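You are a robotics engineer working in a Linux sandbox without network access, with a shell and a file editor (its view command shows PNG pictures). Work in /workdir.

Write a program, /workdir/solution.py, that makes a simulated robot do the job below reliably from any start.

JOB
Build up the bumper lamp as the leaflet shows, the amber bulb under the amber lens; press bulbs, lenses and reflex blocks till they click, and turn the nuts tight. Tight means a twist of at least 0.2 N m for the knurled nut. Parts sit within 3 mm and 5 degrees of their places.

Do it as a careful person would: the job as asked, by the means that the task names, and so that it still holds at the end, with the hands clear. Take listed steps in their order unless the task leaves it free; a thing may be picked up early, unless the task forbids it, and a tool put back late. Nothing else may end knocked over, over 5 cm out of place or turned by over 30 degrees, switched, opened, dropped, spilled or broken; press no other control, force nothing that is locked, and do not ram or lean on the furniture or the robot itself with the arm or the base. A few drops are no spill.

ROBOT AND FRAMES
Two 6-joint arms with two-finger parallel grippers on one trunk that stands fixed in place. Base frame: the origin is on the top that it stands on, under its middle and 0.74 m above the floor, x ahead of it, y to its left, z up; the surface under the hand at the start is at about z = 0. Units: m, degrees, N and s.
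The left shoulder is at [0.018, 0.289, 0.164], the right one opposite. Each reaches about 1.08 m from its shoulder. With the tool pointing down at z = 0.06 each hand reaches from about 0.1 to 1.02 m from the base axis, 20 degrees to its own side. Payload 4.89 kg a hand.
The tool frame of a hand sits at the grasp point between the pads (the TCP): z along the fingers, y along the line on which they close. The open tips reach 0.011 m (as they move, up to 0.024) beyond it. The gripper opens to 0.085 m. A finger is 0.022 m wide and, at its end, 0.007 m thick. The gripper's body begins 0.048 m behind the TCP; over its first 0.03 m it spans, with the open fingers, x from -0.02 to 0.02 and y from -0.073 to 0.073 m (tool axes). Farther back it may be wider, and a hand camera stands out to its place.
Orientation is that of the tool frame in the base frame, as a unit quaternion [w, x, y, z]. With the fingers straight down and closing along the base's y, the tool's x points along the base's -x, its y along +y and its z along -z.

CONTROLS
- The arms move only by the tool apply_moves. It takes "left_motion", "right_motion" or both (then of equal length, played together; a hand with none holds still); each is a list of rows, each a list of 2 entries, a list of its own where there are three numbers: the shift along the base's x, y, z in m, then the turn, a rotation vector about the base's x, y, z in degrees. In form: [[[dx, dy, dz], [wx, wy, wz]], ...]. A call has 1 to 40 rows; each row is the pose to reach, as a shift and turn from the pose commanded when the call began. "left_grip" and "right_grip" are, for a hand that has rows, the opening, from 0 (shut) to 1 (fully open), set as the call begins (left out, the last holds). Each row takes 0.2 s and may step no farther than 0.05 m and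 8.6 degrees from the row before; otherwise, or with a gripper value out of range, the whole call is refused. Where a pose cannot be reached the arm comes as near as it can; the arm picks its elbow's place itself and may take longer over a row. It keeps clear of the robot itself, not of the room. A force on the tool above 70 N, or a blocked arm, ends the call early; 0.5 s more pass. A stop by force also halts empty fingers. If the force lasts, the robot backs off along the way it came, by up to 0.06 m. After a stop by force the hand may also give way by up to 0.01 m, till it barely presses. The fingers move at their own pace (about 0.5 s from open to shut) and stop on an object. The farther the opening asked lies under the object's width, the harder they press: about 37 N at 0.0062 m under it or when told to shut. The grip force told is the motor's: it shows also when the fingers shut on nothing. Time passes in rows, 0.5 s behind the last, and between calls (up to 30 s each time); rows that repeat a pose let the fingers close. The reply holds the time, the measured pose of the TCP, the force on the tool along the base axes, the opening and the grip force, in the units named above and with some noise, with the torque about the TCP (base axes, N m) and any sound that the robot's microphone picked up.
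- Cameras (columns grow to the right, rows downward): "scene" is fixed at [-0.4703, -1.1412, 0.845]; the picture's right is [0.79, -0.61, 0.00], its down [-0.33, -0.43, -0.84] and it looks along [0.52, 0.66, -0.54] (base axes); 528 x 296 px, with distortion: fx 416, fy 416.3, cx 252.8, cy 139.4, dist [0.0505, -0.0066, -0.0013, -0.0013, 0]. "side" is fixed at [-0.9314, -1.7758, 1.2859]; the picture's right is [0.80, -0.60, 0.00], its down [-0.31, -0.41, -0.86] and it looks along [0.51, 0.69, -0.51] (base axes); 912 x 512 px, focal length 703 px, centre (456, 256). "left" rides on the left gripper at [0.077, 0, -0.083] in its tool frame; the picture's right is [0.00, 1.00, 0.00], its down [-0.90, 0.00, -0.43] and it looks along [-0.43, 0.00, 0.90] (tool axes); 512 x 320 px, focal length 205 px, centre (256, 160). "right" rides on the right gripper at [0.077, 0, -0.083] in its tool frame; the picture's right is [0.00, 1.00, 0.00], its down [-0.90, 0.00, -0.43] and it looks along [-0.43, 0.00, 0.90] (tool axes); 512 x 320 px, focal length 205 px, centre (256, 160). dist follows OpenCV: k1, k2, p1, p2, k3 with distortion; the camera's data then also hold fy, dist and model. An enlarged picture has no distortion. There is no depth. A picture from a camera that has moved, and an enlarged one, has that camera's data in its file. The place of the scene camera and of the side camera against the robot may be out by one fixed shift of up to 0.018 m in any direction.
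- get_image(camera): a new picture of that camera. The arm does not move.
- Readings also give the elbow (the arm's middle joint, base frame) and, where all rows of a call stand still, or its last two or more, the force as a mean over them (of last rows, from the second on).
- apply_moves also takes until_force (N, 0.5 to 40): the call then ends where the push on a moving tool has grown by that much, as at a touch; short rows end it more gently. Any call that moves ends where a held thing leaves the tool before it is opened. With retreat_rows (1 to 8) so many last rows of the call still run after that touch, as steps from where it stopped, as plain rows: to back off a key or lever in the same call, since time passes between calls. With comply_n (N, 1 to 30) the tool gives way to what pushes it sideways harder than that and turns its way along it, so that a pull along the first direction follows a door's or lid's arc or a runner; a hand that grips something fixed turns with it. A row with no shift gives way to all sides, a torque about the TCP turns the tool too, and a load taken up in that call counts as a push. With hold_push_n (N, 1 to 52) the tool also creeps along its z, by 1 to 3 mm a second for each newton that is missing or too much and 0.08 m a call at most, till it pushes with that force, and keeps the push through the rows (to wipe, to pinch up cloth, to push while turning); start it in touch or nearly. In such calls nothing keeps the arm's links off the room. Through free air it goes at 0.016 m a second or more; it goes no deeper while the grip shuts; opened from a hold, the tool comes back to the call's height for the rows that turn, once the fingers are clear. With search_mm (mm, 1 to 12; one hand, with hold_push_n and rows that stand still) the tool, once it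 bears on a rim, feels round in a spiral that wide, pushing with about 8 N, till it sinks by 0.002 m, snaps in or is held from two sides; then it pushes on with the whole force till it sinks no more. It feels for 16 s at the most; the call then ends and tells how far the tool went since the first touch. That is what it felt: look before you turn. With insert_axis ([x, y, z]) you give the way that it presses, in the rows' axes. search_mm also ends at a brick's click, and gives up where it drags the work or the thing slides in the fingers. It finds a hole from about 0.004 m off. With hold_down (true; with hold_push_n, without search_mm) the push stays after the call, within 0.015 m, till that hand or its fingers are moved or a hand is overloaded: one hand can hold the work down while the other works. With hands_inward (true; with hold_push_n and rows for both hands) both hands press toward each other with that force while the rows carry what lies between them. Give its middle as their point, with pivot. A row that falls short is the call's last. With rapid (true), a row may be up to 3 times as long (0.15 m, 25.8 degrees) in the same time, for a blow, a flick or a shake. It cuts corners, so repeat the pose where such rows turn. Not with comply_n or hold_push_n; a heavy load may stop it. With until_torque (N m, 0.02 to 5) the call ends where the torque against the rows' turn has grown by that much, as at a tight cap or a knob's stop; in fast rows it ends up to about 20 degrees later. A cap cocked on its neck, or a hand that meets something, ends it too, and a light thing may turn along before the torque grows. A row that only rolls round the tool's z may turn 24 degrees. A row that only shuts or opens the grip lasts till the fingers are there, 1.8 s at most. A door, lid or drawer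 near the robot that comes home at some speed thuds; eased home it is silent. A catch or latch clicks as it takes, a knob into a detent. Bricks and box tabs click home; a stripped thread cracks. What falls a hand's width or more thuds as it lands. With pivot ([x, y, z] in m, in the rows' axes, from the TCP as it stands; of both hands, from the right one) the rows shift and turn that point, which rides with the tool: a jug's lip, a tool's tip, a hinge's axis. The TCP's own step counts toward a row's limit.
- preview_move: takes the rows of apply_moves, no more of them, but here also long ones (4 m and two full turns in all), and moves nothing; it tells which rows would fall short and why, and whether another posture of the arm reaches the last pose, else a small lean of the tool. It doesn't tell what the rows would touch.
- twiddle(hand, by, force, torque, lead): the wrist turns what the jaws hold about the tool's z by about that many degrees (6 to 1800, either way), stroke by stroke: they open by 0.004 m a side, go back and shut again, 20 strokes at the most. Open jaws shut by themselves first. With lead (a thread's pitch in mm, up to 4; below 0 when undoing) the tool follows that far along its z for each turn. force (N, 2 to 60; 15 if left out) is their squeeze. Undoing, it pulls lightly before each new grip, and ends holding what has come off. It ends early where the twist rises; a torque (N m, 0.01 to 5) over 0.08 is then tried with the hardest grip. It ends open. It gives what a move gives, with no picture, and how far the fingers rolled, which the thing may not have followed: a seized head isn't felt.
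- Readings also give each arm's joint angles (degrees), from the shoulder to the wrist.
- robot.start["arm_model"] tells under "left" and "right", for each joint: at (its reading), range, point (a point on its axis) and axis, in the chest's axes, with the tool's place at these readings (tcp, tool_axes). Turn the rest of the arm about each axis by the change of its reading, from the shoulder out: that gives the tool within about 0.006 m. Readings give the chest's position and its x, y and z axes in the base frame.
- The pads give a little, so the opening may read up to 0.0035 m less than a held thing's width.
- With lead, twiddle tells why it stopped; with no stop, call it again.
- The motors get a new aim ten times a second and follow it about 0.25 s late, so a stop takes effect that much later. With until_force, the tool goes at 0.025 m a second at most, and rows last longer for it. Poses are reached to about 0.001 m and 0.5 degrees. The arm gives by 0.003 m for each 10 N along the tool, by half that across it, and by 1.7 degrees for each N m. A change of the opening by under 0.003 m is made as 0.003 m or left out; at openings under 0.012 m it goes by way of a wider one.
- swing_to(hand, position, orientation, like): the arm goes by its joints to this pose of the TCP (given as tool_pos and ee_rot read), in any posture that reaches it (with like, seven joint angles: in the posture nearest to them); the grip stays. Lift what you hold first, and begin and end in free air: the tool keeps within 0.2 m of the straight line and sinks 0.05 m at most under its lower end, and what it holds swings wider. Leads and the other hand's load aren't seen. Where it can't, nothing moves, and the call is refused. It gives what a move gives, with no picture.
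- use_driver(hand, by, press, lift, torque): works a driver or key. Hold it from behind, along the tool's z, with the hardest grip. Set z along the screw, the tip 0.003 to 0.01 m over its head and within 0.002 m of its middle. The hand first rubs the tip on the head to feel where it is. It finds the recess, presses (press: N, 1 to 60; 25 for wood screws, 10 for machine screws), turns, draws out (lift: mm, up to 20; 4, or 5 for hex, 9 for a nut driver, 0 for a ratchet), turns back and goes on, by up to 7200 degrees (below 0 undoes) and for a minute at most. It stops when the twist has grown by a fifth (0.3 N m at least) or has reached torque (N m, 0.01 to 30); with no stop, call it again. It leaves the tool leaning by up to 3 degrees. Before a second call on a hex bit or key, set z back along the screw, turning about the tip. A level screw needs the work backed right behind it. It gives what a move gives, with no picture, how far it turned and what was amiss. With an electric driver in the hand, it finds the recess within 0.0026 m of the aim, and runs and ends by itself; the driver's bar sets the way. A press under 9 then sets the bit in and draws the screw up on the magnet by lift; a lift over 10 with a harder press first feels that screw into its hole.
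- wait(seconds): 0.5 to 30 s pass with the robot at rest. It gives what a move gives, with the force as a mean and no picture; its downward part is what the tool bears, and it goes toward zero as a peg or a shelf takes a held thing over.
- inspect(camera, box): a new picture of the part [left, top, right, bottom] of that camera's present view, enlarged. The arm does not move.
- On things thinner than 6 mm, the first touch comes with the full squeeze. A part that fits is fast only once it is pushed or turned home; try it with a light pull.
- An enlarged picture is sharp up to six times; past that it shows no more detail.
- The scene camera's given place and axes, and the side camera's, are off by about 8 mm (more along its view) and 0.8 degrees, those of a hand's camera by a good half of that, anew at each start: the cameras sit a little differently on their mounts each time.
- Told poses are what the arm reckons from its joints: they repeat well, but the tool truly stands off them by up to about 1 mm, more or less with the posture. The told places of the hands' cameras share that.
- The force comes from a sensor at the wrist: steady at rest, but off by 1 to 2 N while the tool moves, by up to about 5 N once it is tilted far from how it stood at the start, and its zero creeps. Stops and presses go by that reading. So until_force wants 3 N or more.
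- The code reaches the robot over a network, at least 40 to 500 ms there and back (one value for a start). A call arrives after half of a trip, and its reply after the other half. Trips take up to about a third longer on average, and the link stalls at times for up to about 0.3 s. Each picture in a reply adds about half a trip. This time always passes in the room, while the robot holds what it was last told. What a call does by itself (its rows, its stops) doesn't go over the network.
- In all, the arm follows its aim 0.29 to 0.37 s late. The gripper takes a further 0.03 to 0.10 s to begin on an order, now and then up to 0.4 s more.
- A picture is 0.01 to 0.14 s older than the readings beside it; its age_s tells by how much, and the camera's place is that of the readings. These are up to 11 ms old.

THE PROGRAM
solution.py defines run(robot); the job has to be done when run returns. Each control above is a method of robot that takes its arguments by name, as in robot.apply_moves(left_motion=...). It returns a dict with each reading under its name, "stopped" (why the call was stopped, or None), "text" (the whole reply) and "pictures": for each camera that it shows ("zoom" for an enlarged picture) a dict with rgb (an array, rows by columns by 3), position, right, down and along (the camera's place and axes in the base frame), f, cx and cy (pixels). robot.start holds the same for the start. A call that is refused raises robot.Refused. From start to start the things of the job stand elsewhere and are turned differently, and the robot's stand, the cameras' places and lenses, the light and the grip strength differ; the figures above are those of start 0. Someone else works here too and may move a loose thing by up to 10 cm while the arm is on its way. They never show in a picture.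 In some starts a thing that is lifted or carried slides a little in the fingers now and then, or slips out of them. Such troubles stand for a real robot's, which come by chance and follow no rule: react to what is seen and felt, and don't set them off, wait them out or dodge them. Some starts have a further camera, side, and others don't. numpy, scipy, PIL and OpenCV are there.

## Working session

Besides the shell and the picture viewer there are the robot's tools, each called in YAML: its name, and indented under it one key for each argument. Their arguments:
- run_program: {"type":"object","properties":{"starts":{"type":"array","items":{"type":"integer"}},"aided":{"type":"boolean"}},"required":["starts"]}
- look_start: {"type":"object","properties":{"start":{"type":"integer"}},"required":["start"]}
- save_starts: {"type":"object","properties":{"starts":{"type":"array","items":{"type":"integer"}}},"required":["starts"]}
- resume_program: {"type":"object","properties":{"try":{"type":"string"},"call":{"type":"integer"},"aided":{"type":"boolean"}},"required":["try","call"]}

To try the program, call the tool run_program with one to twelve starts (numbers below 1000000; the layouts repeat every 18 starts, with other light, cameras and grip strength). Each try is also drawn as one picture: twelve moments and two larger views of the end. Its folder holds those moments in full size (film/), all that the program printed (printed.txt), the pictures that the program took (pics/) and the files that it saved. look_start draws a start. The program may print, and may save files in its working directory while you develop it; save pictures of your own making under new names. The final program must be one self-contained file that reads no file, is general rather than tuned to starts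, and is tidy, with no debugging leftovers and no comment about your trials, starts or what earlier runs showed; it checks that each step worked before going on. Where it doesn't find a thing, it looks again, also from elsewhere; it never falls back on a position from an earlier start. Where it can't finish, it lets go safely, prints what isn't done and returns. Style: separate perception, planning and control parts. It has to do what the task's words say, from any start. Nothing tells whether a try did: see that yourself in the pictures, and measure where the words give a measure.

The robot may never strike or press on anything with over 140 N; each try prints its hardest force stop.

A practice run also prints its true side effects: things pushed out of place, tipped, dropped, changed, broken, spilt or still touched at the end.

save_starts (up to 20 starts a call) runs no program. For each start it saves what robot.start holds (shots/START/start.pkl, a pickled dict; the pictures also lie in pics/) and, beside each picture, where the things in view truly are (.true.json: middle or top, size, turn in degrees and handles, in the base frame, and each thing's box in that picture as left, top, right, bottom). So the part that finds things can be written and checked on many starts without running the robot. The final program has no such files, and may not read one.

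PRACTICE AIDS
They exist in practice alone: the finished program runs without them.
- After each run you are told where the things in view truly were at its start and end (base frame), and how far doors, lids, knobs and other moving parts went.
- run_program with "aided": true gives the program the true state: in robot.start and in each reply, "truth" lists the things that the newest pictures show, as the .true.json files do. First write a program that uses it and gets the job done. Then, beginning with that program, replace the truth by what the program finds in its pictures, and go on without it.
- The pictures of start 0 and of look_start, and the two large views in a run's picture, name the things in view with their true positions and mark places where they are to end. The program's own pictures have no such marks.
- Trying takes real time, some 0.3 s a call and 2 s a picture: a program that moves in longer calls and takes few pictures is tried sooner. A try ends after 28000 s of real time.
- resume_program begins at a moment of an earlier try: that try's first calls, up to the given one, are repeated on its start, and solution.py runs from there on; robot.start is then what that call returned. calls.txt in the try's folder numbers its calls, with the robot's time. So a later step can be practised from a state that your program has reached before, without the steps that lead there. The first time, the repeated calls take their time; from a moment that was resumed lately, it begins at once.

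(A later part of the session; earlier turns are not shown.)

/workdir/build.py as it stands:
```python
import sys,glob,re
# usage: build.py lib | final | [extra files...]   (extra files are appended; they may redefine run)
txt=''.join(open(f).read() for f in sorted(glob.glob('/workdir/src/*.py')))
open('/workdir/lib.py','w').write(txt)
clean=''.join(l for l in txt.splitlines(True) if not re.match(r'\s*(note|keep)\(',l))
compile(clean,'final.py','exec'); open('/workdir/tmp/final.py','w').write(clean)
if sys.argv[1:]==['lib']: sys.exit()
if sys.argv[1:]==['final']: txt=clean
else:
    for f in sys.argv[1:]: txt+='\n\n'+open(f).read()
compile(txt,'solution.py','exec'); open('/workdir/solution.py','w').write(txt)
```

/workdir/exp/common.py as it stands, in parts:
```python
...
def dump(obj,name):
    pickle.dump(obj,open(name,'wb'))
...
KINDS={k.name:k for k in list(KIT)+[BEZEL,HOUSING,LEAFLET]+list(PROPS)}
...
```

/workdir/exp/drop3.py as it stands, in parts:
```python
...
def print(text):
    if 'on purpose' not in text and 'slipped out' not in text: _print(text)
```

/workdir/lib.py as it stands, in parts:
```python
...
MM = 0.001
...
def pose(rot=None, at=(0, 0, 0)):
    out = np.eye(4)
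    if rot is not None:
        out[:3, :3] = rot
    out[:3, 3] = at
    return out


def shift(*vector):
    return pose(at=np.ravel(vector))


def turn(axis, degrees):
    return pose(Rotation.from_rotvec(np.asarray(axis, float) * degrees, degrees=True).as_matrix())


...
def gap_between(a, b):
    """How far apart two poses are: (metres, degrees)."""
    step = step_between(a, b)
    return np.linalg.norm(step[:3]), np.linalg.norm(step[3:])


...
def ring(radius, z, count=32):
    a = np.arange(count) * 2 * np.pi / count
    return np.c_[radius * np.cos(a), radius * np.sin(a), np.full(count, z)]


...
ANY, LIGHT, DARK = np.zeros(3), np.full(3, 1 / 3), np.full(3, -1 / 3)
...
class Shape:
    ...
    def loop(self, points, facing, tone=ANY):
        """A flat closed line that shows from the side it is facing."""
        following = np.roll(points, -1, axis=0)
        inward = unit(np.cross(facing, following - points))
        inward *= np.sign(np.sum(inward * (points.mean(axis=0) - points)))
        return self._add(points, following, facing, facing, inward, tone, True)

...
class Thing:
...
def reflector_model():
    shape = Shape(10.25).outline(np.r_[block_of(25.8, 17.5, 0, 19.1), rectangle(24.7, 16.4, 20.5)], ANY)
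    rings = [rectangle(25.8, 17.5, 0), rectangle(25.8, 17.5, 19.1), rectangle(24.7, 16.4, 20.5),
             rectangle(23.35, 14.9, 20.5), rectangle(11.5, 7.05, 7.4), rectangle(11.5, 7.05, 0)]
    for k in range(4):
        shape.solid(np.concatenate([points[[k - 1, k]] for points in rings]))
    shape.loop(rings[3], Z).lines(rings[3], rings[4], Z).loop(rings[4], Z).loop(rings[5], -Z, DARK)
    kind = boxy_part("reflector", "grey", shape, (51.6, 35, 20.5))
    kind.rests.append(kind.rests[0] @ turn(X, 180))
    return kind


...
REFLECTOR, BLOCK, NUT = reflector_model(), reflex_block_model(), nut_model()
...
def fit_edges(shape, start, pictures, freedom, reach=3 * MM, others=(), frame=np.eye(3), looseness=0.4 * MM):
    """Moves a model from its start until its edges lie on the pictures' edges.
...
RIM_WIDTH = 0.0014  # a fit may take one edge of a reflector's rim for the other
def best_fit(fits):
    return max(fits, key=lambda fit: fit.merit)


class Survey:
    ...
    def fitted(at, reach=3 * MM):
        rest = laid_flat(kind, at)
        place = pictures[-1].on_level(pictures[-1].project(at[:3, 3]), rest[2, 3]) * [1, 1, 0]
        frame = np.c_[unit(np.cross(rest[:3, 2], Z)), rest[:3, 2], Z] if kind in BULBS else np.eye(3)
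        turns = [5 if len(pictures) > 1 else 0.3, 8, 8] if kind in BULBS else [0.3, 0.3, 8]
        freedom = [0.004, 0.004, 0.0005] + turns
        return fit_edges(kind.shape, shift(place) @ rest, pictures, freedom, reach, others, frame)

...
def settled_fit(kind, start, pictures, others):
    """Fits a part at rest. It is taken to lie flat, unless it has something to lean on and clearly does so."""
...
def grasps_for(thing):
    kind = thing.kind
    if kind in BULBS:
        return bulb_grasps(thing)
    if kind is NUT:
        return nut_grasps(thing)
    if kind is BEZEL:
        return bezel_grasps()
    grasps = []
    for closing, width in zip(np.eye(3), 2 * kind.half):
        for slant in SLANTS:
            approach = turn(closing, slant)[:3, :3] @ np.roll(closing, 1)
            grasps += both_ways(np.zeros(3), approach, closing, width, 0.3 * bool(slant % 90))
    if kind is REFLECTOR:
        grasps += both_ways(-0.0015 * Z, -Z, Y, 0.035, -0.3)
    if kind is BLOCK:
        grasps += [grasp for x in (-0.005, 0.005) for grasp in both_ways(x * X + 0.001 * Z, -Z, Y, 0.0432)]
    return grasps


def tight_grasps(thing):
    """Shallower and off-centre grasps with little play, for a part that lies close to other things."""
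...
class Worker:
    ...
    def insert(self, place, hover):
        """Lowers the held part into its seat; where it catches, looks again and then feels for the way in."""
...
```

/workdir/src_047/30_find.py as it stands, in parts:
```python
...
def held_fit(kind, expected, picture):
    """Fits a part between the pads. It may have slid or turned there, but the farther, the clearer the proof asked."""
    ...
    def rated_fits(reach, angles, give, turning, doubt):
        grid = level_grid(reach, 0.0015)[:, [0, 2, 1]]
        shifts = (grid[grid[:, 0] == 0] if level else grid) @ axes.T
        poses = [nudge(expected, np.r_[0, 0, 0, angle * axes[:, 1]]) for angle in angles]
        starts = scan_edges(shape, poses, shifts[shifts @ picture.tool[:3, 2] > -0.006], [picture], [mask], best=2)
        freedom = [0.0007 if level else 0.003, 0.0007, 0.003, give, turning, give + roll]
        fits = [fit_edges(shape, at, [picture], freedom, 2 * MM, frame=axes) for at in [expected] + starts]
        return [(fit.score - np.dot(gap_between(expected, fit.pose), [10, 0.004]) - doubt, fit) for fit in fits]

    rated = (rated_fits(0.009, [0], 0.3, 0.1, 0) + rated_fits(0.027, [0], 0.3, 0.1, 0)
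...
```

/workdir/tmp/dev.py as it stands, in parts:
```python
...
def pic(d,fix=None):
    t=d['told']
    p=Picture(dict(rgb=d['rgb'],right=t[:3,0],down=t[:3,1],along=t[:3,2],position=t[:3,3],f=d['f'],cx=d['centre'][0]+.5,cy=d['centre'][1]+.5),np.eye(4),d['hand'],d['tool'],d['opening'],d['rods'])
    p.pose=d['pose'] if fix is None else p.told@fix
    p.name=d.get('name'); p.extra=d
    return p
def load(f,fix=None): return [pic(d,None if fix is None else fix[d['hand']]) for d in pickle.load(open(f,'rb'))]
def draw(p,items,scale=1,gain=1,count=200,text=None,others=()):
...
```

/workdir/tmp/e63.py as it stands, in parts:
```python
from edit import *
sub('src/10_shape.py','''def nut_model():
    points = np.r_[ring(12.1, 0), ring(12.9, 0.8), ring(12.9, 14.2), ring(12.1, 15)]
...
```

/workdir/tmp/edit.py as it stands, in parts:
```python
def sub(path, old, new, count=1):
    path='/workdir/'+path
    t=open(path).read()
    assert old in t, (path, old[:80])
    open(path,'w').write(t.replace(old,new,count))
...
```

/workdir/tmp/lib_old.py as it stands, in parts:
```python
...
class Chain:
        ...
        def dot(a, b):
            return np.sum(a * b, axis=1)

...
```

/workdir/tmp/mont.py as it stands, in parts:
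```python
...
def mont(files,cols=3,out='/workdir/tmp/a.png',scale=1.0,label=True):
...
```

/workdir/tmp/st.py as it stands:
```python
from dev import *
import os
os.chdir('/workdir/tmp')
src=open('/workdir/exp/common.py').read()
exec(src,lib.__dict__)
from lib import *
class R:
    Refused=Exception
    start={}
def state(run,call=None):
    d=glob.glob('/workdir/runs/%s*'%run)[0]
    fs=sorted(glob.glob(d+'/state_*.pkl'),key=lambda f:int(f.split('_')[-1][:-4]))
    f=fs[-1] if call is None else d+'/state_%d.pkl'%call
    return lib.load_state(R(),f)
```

```bash
cd /workdir; sed -n 150,348p src/30_find.py
```

```text
    white = np.argmax(blue / red)
    amber = np.argmax(np.where(np.arange(3) == white, 0, green / red))
    return ["white" if k == white else "amber" if k == amber else "red" for k in range(3)]


def colour_share(thing, picture, mask, others=()):
    """How much of the thing's inner part the picture shows in a mask's colour."""
    points = carry(thing.pose, np.random.default_rng(0).uniform(-0.65, 0.65, (150, 3)) * thing.kind.half)
    points = points[picture.shows(points, others)]
    return float(np.mean(look_up(mask.astype(np.float32), picture.project(points)))) if len(points) else 0.0


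def upper_side(at):
    """Which way is up across a round part's axis, in the part's frame."""
    across = at[2, :3] * [1, 1, 0]
    return unit(across) if np.linalg.norm(across) > 0.2 else X


def laid_flat(kind, at):
    """A pose with its lean taken out, as if the part lay alone on the bench at the origin."""
    up = at[2, :3]
    if kind in BULBS or (kind is NUT and abs(up[2]) < 0.7):
        side, height = upper_side(at), kind.half[0]
    else:
        side = np.eye(3)[np.argmax(np.abs(up))] * np.sign(up)
        height = np.abs(side) @ kind.half
    level = Rotation.align_vectors([Z], [at[:3, :3] @ side])[0].as_matrix()
    return pose(level @ at[:3, :3], height * Z)


def lies_flat(thing):
    rest = laid_flat(thing.kind, thing.pose)
    lean = gap_between(thing.pose, rest)[1]
    return lean < (8 if thing.kind in BULBS else 5) and abs(thing.at[2] - rest[2, 3]) < 0.003


def clearances(thing, others):
    """How far a thing is above the bench, and how far from the nearest other thing."""
    skin = thing.skin()
    return skin[:, 2].min(), min([box_distance(skin, box).min() for o in others for box in o.boxes()], default=1)


def rolled_right(at, pictures, others):
    """A bulb's pose, rolled about its axis till its wedge base fits best."""
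    freedom = [0.0003, 0.0003, 0.0003, 0.5, 0.5, 8]
    return best_fit([fit_edges(WEDGE, at @ turn(Z, roll), pictures, freedom, 1.5 * MM, others, at[:3, :3])
                     for roll in range(0, 180, 15)]).pose


def flat_fit(kind, start, pictures, others):
    """Fits a part that lies flat on the bench. A bulb may have tipped a little, which takes two pictures to tell."""
    def fitted(at, reach=3 * MM):
        rest = laid_flat(kind, at)
        place = pictures[-1].on_level(pictures[-1].project(at[:3, 3]), rest[2, 3]) * [1, 1, 0]
        frame = np.c_[unit(np.cross(rest[:3, 2], Z)), rest[:3, 2], Z] if kind in BULBS else np.eye(3)
        turns = [5 if len(pictures) > 1 else 0.3, 8, 8] if kind in BULBS else [0.3, 0.3, 8]
        freedom = [0.004, 0.004, 0.0005] + turns
        return fit_edges(kind.shape, shift(place) @ rest, pictures, freedom, reach, others, frame)

    fit = fitted(start)
    if kind is REFLECTOR and abs(fit.pose[2, 2]) > 0.7:
        down, up = sorted([fit, fitted(fit.pose @ turn(X, 180))], key=lambda fit: fit.pose[2, 2])
        up = best_fit([up] + [fitted(up.pose @ shift(step), 0.8 * MM) for step in ring(RIM_WIDTH, 0, 4)])
        return down if down.score > up.score + 0.12 else up  # the few edges of its back also fit its front
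    return fitted(rolled_right(fit.pose, pictures, others)) if kind in BULBS else fit


def shape_at(kind, place):
    return NUT_ON_LAMP if kind is NUT and place[2] > RIM * MM else kind.shape


def settled_fit(kind, start, pictures, others):
    """Fits a part at rest. It is taken to lie flat, unless it has something to lean on and clearly does so."""
    def free_fit(at):
        return fit_edges(shape_at(kind, at[:3, 3]), at, pictures, [0.0015, 0.0015, 0.0015, 8, 8, 5], 3 * MM, others)

    if kind is BEZEL:
        freedom = [0.002, 0.002, 0.001, 0.5, 1, 3]
        return best_fit([fit_edges(shape, start, pictures, freedom, 3 * MM, others, start[:3, :3])
                         for shape in (kind.shape, MIRRORING_BEZEL)])
    flat = flat_fit(kind, start, pictures, others)
    was_flat = lies_flat(Thing(kind, start))
    if was_flat and (flat.merit > 0.9 or clearances(Thing(kind, flat.pose), others)[1] > 0.003):
        return flat
    free = free_fit(flat.pose if was_flat else start)
    if kind in BULBS:
        free = free_fit(rolled_right(free.pose, pictures, others))
    if clearances(Thing(kind, free.pose), others)[0] < -0.002 or lies_flat(Thing(kind, free.pose)):
        return best_fit([flat, flat_fit(kind, free.pose, pictures, others)])
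    return free if free.merit > flat.merit + (0.08 if was_flat else -0.03) else flat


@dataclass
class Find:
    """A part that was seen, and how much of its outline was in view."""
    thing: Thing
    seen: float

    @property
    def likeness(self):
        return self.thing.likeness


def judged(kind, fit, pictures, masks, known):
    thing = Thing(kind, fit.pose)
    share = np.mean([colour_share(thing, picture, mask, known) for picture, mask in zip(pictures, masks)])
    thing.likeness = fit.merit * min(1, share / 0.4)
    return Find(thing, fit.seen)


def likeliest(finds):
    return max(filter(None, finds), key=lambda find: find.likeness, default=None)


def recognise(picture, spot, kinds, known, bench):
    """The part that an enlarged picture most likely shows on the bench near a spot, or None."""
    free = picture.open_pixels() & ~picture.covered(known)
    colours = picture.colours(free & picture.open_pixels(bench))
    scale, finds = picture.scale(spot), []
    near = np.linalg.norm(picture.pixels() - picture.project(spot), axis=-1) < 0.045 * scale
    for kind in kinds:
        mask = colours[kind.colour] & free
        least = np.prod(np.sort(kind.half)[:2]) * scale ** 2
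        if np.sum(mask & near) < least:
            continue
        dense = cv2.GaussianBlur(cv2.resize(mask.astype(np.float32), None, fx=0.25, fy=0.25), (0, 0),
                                 0.25 * np.mean(kind.half) * scale) * near[::4, ::4]
        pixel = 4 * np.array(np.unravel_index(np.argmax(dense), dense.shape)[::-1]) + 1.5
        poses = [shift(picture.on_level(pixel, rest[2, 3]) * [1, 1, 0]) @ turn(Z, yaw) @ rest
                 for rest in kind.rests for yaw in kind.yaws]
        best = 2 if kind in BULBS else 4
        starts = scan_edges(kind.shape, poses, level_grid(0.014, 0.002), [picture], [free], best, 70)
        fit = best_fit([settled_fit(kind, at, [picture], known) for at in starts])
        finds.append(judged(kind, fit, [picture], [mask], known))
    return likeliest(finds)


def cross_checked(guesses, pictures, known, bench):
    """Of the finds from single pictures, the one that holds best in all the pictures together."""
    colours = [picture.colours(picture.open_pixels(bench) & ~picture.covered(known)) for picture in pictures]
    return likeliest(judged(thing.kind, settled_fit(thing.kind, thing.pose, pictures, known), pictures,
                            [masks[thing.kind.colour] for masks in colours], known)
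                     for thing in (guess.thing for guess in guesses))


def attitudes(kind, step=15):
    """Rotations that cover the ways in which a part can be turned, but for those that look alike."""
    rolls = [0] if kind is NUT else range(0, 180, 45 if kind in BULBS else step)
    for tilt in range(0, 181 if kind in BULBS or kind is REFLECTOR else 91, step):
        for heading in np.linspace(0, 360, max(1, round(360 / step * np.sin(np.radians(tilt)))), endpoint=False):
            yield from (turn(Z, heading) @ turn(Y, tilt) @ turn(Z, roll) for roll in rolls)


def recognise_fallen(pictures, spot, kind, known, bench):
    """Finds a part that may lie in any way near a spot, in pictures from several sides. None if none fits."""
    masks = [picture.open_pixels() for picture in pictures]
    shape, alike = shape_at(kind, spot), [thing for thing in known if thing.kind is kind]
    poses = [shift(spot) @ attitude for attitude in attitudes(kind)]
    starts = scan_edges(shape, poses, ball_grid(0.024, 0.004), pictures, masks, 40, 40)
    fits = [fit_edges(shape, at, pictures, [0.005] * 3 + [12] * 3, 5 * MM, known) for at in starts]
    fits = sorted(fits, key=lambda fit: -fit.merit)[:6]
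    flips = [np.eye(4)] if kind is NUT else [np.eye(4), turn(Y, 180)]
    if kind in BULBS:
        flips = [shift(0.007 * Z) @ flip @ shift(-0.007 * Z) @ turn(Z, roll) for flip in flips for roll in (0, 60, 120)]
    fits = [fit_edges(shape, fit.pose @ flip, pictures, [0.003] * 3 + [10] * 3, 2.5 * MM, known)
            for fit in fits for flip in flips]
    colour = "pale" if kind.colour == "white" else kind.colour
    shades = [picture.colours(picture.open_pixels(bench) & ~picture.covered(known))[colour] | (kind is REFLECTOR)
              for picture in pictures]
    finds = []
    for fit in fits:
        thing = Thing(kind, fit.pose)
        above, beside = clearances(thing, known)
        if above > -0.002 and min(above, beside) < 0.003 and all(np.linalg.norm(thing.at - o.at) > 0.01 for o in alike):
            fit = flat_fit(kind, fit.pose, pictures, known) if lies_flat(thing) or beside > 0.012 else fit
            finds.append(judged(kind, fit, pictures, shades, known))
    return likeliest(finds)


def fallen_bezel(pictures, last, known):
    """Fits the bezel round the pose in which it was last had. It may lie askew on the things there."""
    heights = on_top(MAP_POINTS, known)[..., 2].astype(np.float32)
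    frame = rectangle(0.166, 0.026, -BEZEL.half[2])
    underside = np.linspace(frame, np.roll(frame, 1, axis=0), 16, endpoint=False).reshape(-1, 3)
    heading, grid = np.degrees(np.arctan2(last[1, 0], last[0, 0])), level_grid(0.11, 0.007)
    poses = [shift(*last[:2, 3], 0) @ turn(Z, heading + yaw) @ turn(Y, pitch) @ turn(X, roll)
             for yaw in range(-42, 43, 3) for pitch in range(-24, 25, 3) for roll in (0, -20, 20, -45, 45)]
    shifts = []
    for at in poses:
        points = carry(at, underside)[:, None] + grid
        below = look_up(heights, (points - MAP_POINTS[0, 0])[..., 1::-1] / MAP_CELL)
        shifts.append(grid + (below - points[..., 2]).max(axis=0)[:, None] * Z)
    masks = [picture.open_pixels() for picture in pictures]
    starts = scan_edges(BEZEL.shape, poses, np.array(shifts), pictures, masks, 30, 50)
    fits = [fit_edges(BEZEL.shape, at, pictures, [0.006] * 3 + [12, 3, 3], 8 * MM, known, at[:3, :3], MM)
            for at in starts]
    return best_fit([Fit(last)] + [fit for fit in fits if min(clearances(Thing(BEZEL, fit.pose), known)) > -0.004])
```

```bash
cd /workdir/tmp; du -sh ../runs; cat > t67.py <<'EOF'
from st import *
out=[];n=0; side=[]
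for f in sorted(glob.glob('/workdir/runs/0[2-4]*/kept.pkl')):
    try: ds=pickle.load(open(f,'rb'))
    except Exception as e: continue
    for d in ds:
        if d['name']=='held' and 'start' in d:
            n+=1
            far,ang=gap_between(d['start'],d['at'])
            if far>0.004 or ang>6: out.append(dict(d,run=f.split('/')[-2]))
        if d['name']=='refit' and d.get('kind')=='reflector' and 'start' in d and d['at'][2,2]<0.7: side.append(dict(d,run=f.split('/')[-2]))
print(n,len(out),len(side)); pickle.dump(out,open('held_far.pkl','wb')); pickle.dump(side,open('refl_side.pkl','wb'))
import collections; print(collections.Counter(d['kind'] for d in out))
EOF
python3 t67.py
```

```text
11G	../runs
2207 127 43
Counter({'reflector': 20, 'clear bulb': 19, 'nut': 19, 'amber lens': 18, 'red lens': 16, 'reflex block': 15, 'white lens': 12, 'amber bulb': 7, 'bezel': 1})
```

```bash
cd /workdir; python3 - <<'EOF'
import sys; sys.path.insert(0,'/workdir/tmp')
from edit import *
sub('src/10_shape.py','''.loop(rings[4], Z).loop(rings[5], -Z, DARK)
''','''.loop(rings[4], Z)
    shape.loop(rings[0], -Z).loop(rings[5], -Z, DARK)
''')
sub('src/30_find.py','''    if kind is REFLECTOR and abs(fit.pose[2, 2]) > 0.7:
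        down, up = sorted([fit, fitted(fit.pose @ turn(X, 180))], key=lambda fit: fit.pose[2, 2])
        up = best_fit([up] + [fitted(up.pose @ shift(step), 0.8 * MM) for step in ring(RIM_WIDTH, 0, 4)])
        return down if down.score > up.score + 0.12 else up  # the few edges of its back also fit its front
''','''    if kind is REFLECTOR:
        flipped = fitted(fit.pose @ turn(X, 180))
        if abs(fit.pose[2, 2]) < 0.7:
            return best_fit([fit, flipped])
        down, up = sorted([fit, flipped], key=lambda fit: fit.pose[2, 2])
        up = best_fit([up] + [fitted(up.pose @ shift(step), 0.8 * MM) for step in ring(RIM_WIDTH, 0, 4)])
        return down if down.score > up.score + 0.12 else up  # the few edges of its back also fit its front
''')
EOF
cp lib.py tmp/lib_old.py; python3 build.py lib; cd tmp; cat > t68.py <<'EOF'
from st import *
import lib_old
ims=[]
for d in pickle.load(open('refl_side.pkl','rb')):
    p=pic(d); known=[Thing(lib.KINDS[n],a) for n,a in d.get('known',[])]
    a=d['at']
    if abs(a[2,2])>0.3 and a[2,2]>-0.9: tag='lean'
    elif a[2,2]<-0.9: tag='down'
    else: tag='side'
    old=lib_old.settled_fit(lib_old.REFLECTOR,a,[p],known); new=settled_fit(REFLECTOR,a,[p],known)
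    flip=new.pose[:3,2]@a[:3,2]<0
    other=fit_edges(REFLECTOR.shape,new.pose@turn(X,180),[p],[0.004,0.004,0.0005,0.3,0.3,8],3*MM,known)
    print(len(ims),d['run'],d['call'],tag,'%.2f %.2f other %.2f'%(old.merit,new.merit,other.merit),'FLIP' if flip else '')
    ims.append(draw(p,[(REFLECTOR.shape,new.pose)],scale=260/p.rgb.shape[1],count=90,text='%d %.2f'%(len(ims),new.merit)))
mont(ims,7)
EOF
python3 t68.py | paste - -
```

```text
0 020_start3 419 side 0.23 0.23 other 0.21 	1 021_start1 218 down 0.69 0.71 other 0.31 
2 021_start1 224 down 0.69 0.67 other 0.39 	3 021_start1 237 side 0.77 0.77 other 0.62 
4 022_start8 115 down 0.76 0.76 other 0.79 FLIP	5 022_start8 128 side 0.49 0.50 other 0.49 FLIP
6 022_start8 130 side 0.59 0.66 other 0.59 FLIP	7 022_start8 154 down 0.58 0.63 other 0.28 
8 022_start8 167 side 0.69 0.69 other 0.56 	9 027_start104 167 side 0.86 0.86 other 0.84 
10 029_start222 214 side 0.47 0.49 other 0.46 FLIP	11 029_start222 217 side 0.48 0.48 other 0.52 
12 029_start222 352 lean 0.59 0.59 other 0.57 	13 029_start222 464 lean 0.37 0.37 other 0.36 
14 029_start222 587 lean 0.49 0.49 other 0.49 	15 029_start222 589 lean 0.43 0.43 other 0.42 
16 029_start222 706 lean 0.64 0.64 other 0.63 	17 029_start222 831 lean 0.62 0.62 other 0.61 
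18 029_start222 833 lean 0.68 0.34 other 0.35 	19 029_start222 835 lean 0.69 0.69 other 0.68 
20 029_start222 1164 side 0.22 0.22 other 0.21 	21 033_start403 117 side 0.47 0.47 other 0.43 
22 033_start403 132 side 0.46 0.49 other 0.49 FLIP	23 037_start600 134 lean 0.58 0.58 other 0.52 
24 037_start601 128 down 0.65 0.63 other 0.35 	25 037_start601 161 side 0.53 0.53 other 0.38 
26 037_start601 174 side 0.66 0.66 other 0.65 	27 037_start605 140 side 0.68 0.68 other 0.64 
28 037_start605 171 down 0.79 0.83 other 0.46 	29 037_start605 188 side 0.74 0.74 other 0.65 
30 038_start611 144 down 0.74 0.78 other 0.33 	31 038_start613 167 down 0.97 0.91 other 0.43 
32 038_start613 180 side 0.78 0.78 other 0.52 	33 040_start630 140 side 0.70 0.70 other 0.67 
34 047_start703 183 side 0.54 0.59 other 0.54 FLIP	35 047_start703 199 side 0.49 0.51 other 0.50 FLIP
36 047_start703 201 side 0.54 0.54 other 0.49 	37 047_start703 235 side 0.65 0.65 other 0.59 
38 047_start703 251 side 0.71 0.71 other 0.60 	39 047_start703 253 side 0.71 0.71 other 0.60 
40 047_start711 148 lean 0.60 0.67 other 0.33 	41 047_start711 162 side 0.69 0.69 other 0.62 
42 047_start711 164 side 0.69 0.69 other 0.65 	
```

View /workdir/tmp/a.png

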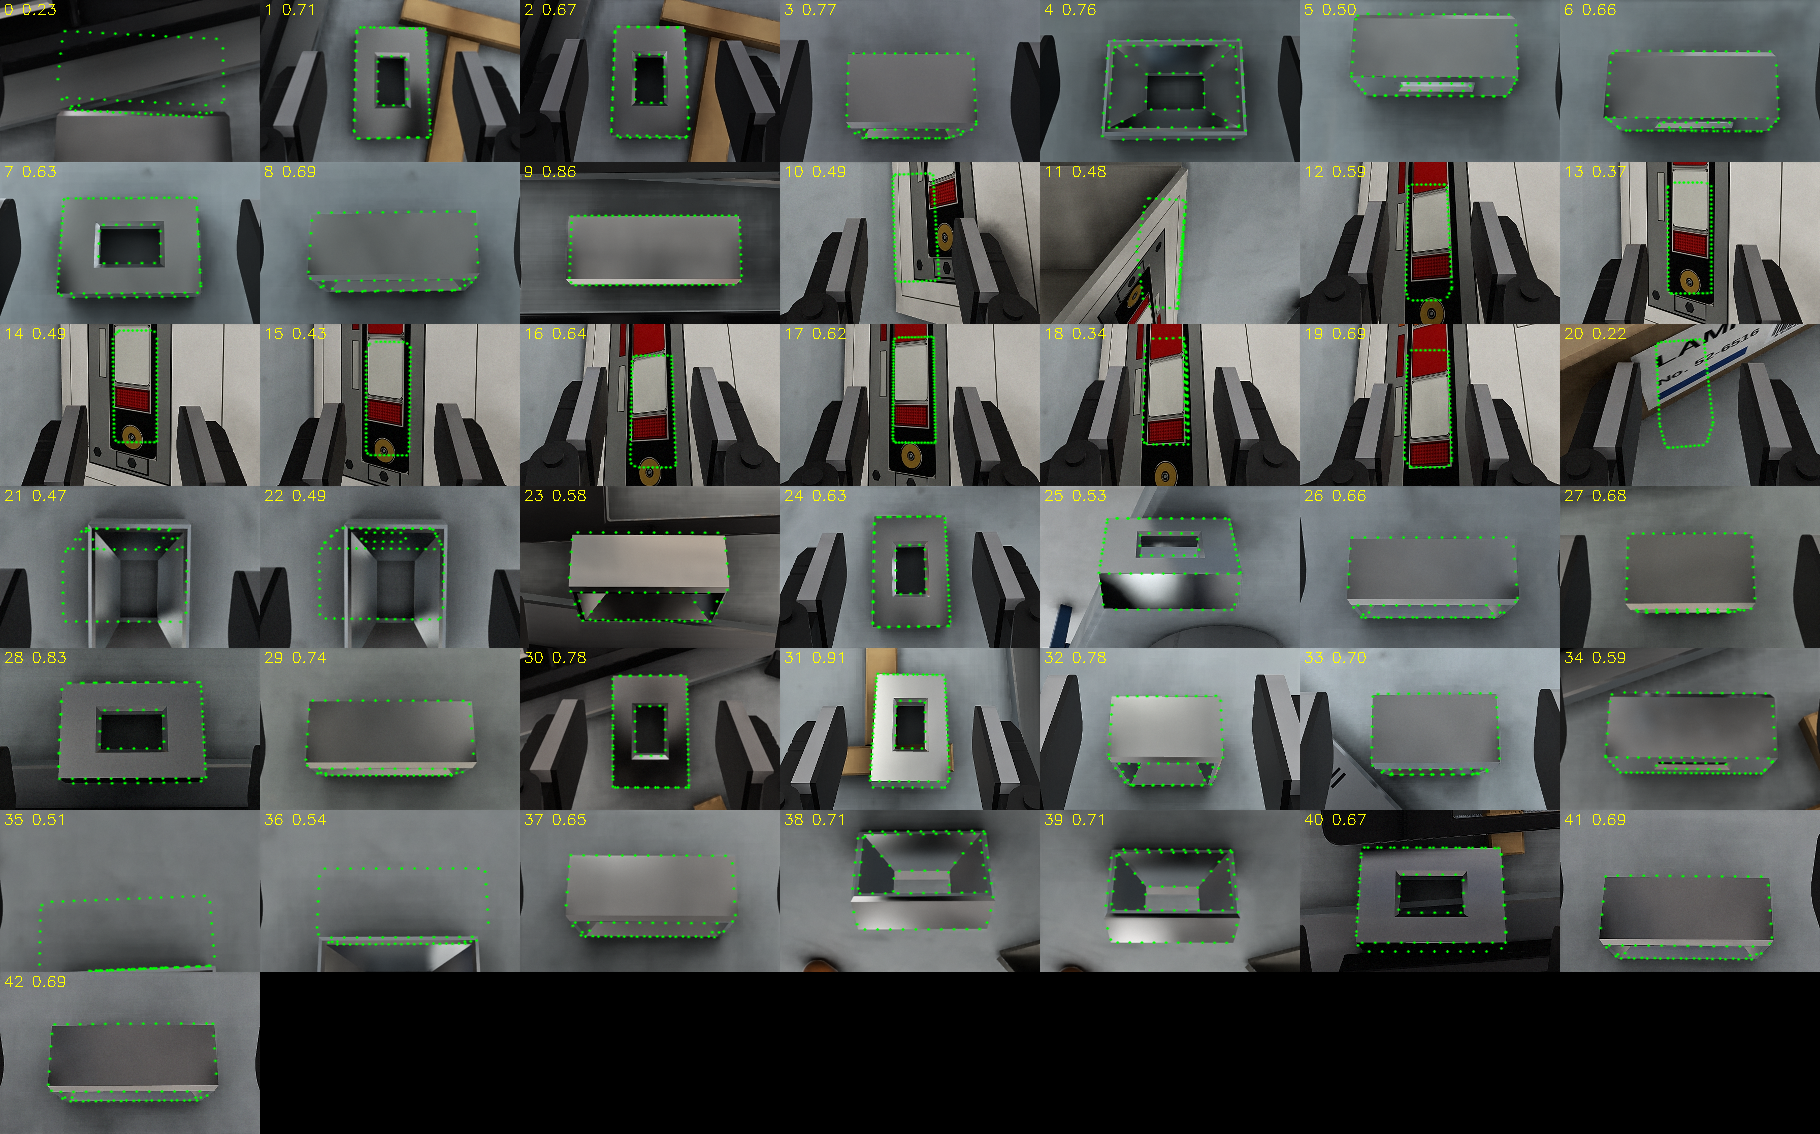

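```bash
cd /workdir; python3 - <<'EOF'
import sys; sys.path.insert(0,'/workdir/tmp')
from edit import *
sub('src/30_find.py','''            return best_fit([fit, flipped])
''','''            return flipped if flipped.merit > fit.merit + 0.02 else fit
''')
sub('src/30_find.py','''        return [(fit.score - np.dot(gap_between(expected, fit.pose), [10, 0.004]) - doubt, fit) for fit in fits]
''','''        return [(fit.score * np.sqrt(min(1, (fit.seen + 0.1) / (fits[0].seen + 1e-6)))
                 - np.dot(gap_between(expected, fit.pose), [10, 0.004]) - doubt, fit) for fit in fits]
''')
EOF
python3 build.py lib; cd tmp; cat > t69.py <<'EOF'
from st import *
import lib_old
from multiprocessing import Pool
ds=pickle.load(open('held_far.pkl','rb'))
OK={k.name:k for k in lib_old.KIT}
def one(i):
    d=ds[i]; p=pic(d)
    o=lib_old.held_fit(OK[d['kind']],d['start'],p); n=held_fit(lib.KINDS[d['kind']],d['start'],p)
    return (o.pose,o.score,o.seen),(n.pose,n.score,n.seen)
with Pool(2) as P: res=P.map(one,range(len(ds)))
pickle.dump(res,open('held_res.pkl','wb'))
ims=[]
for i,(d,(o,n)) in enumerate(zip(ds,res)):
    far,ang=gap_between(o[0],n[0])
    if far>0.002 or ang>3:
        p=pic(d); sh=lib.KINDS[d['kind']].shape
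        print(i,d['run'],d['call'],d['kind'],'old %.2f %.2f'%o[1:],np.round(gap_between(d['start'],o[0])*np.array([1e3,1])),'new %.2f %.2f'%n[1:],np.round(gap_between(d['start'],n[0])*np.array([1e3,1])))
        ims+=[draw(p,[(sh,x[0])],scale=300/p.rgb.shape[1],count=90,text='%d %s'%(i,t)) for x,t in((o,'old'),(n,'new'))]
mont(ims,6)
EOF
time python3 t69.py
```

```text
13 022_start8 160 reflector old 0.41 0.78 [5. 0.] new 0.46 0.75 [1. 0.]
76 037_start601 167 reflector old 0.71 0.76 [1. 6.] new 0.60 0.75 [1. 0.]
99 039_start620 461 reflex block old 0.66 0.47 [9. 0.] new 0.94 0.57 [12. 42.]
113 047_start703 241 reflector old 0.98 0.34 [17. 16.] new 0.69 0.90 [4. 0.]
114 047_start703 243 reflector old 0.85 0.41 [23.  0.] new 0.68 0.81 [0. 2.]
real	1m21.058s
user	2m33.429s
sys	0m2.484s
```

View /workdir/tmp/a.png

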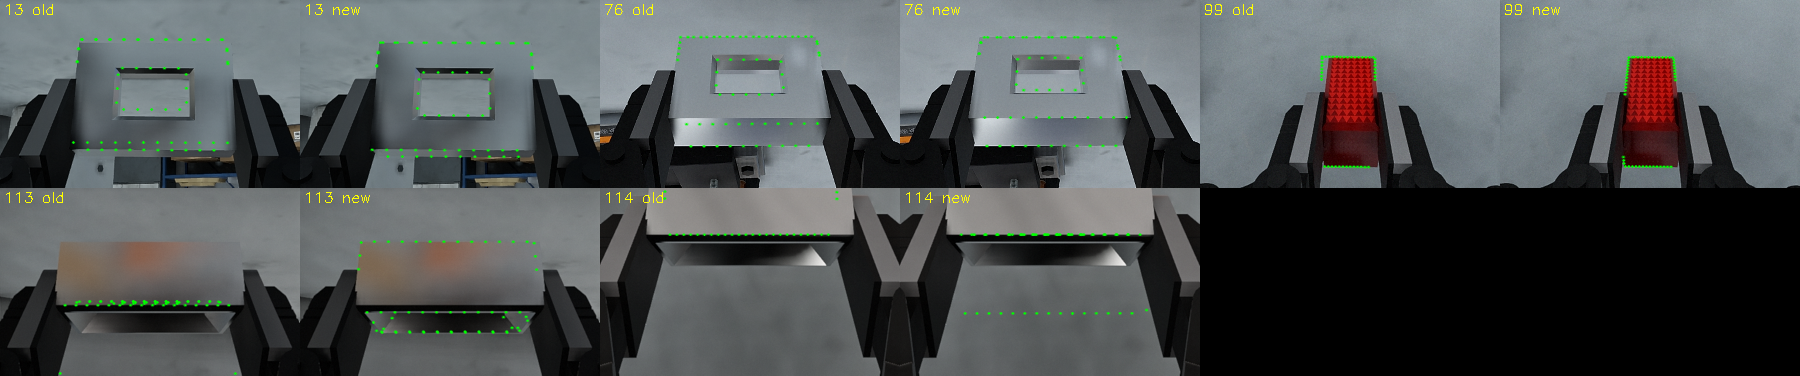

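```bash
cd /workdir; python3 build.py lib; python3 tmp/lint.py | grep -v "undefined .* top"; python3 build.py exp/common.py; df -h /workdir | tail -1
```

```text
2636 lines
/dev/vda        252G   13G   69G  16% /
```

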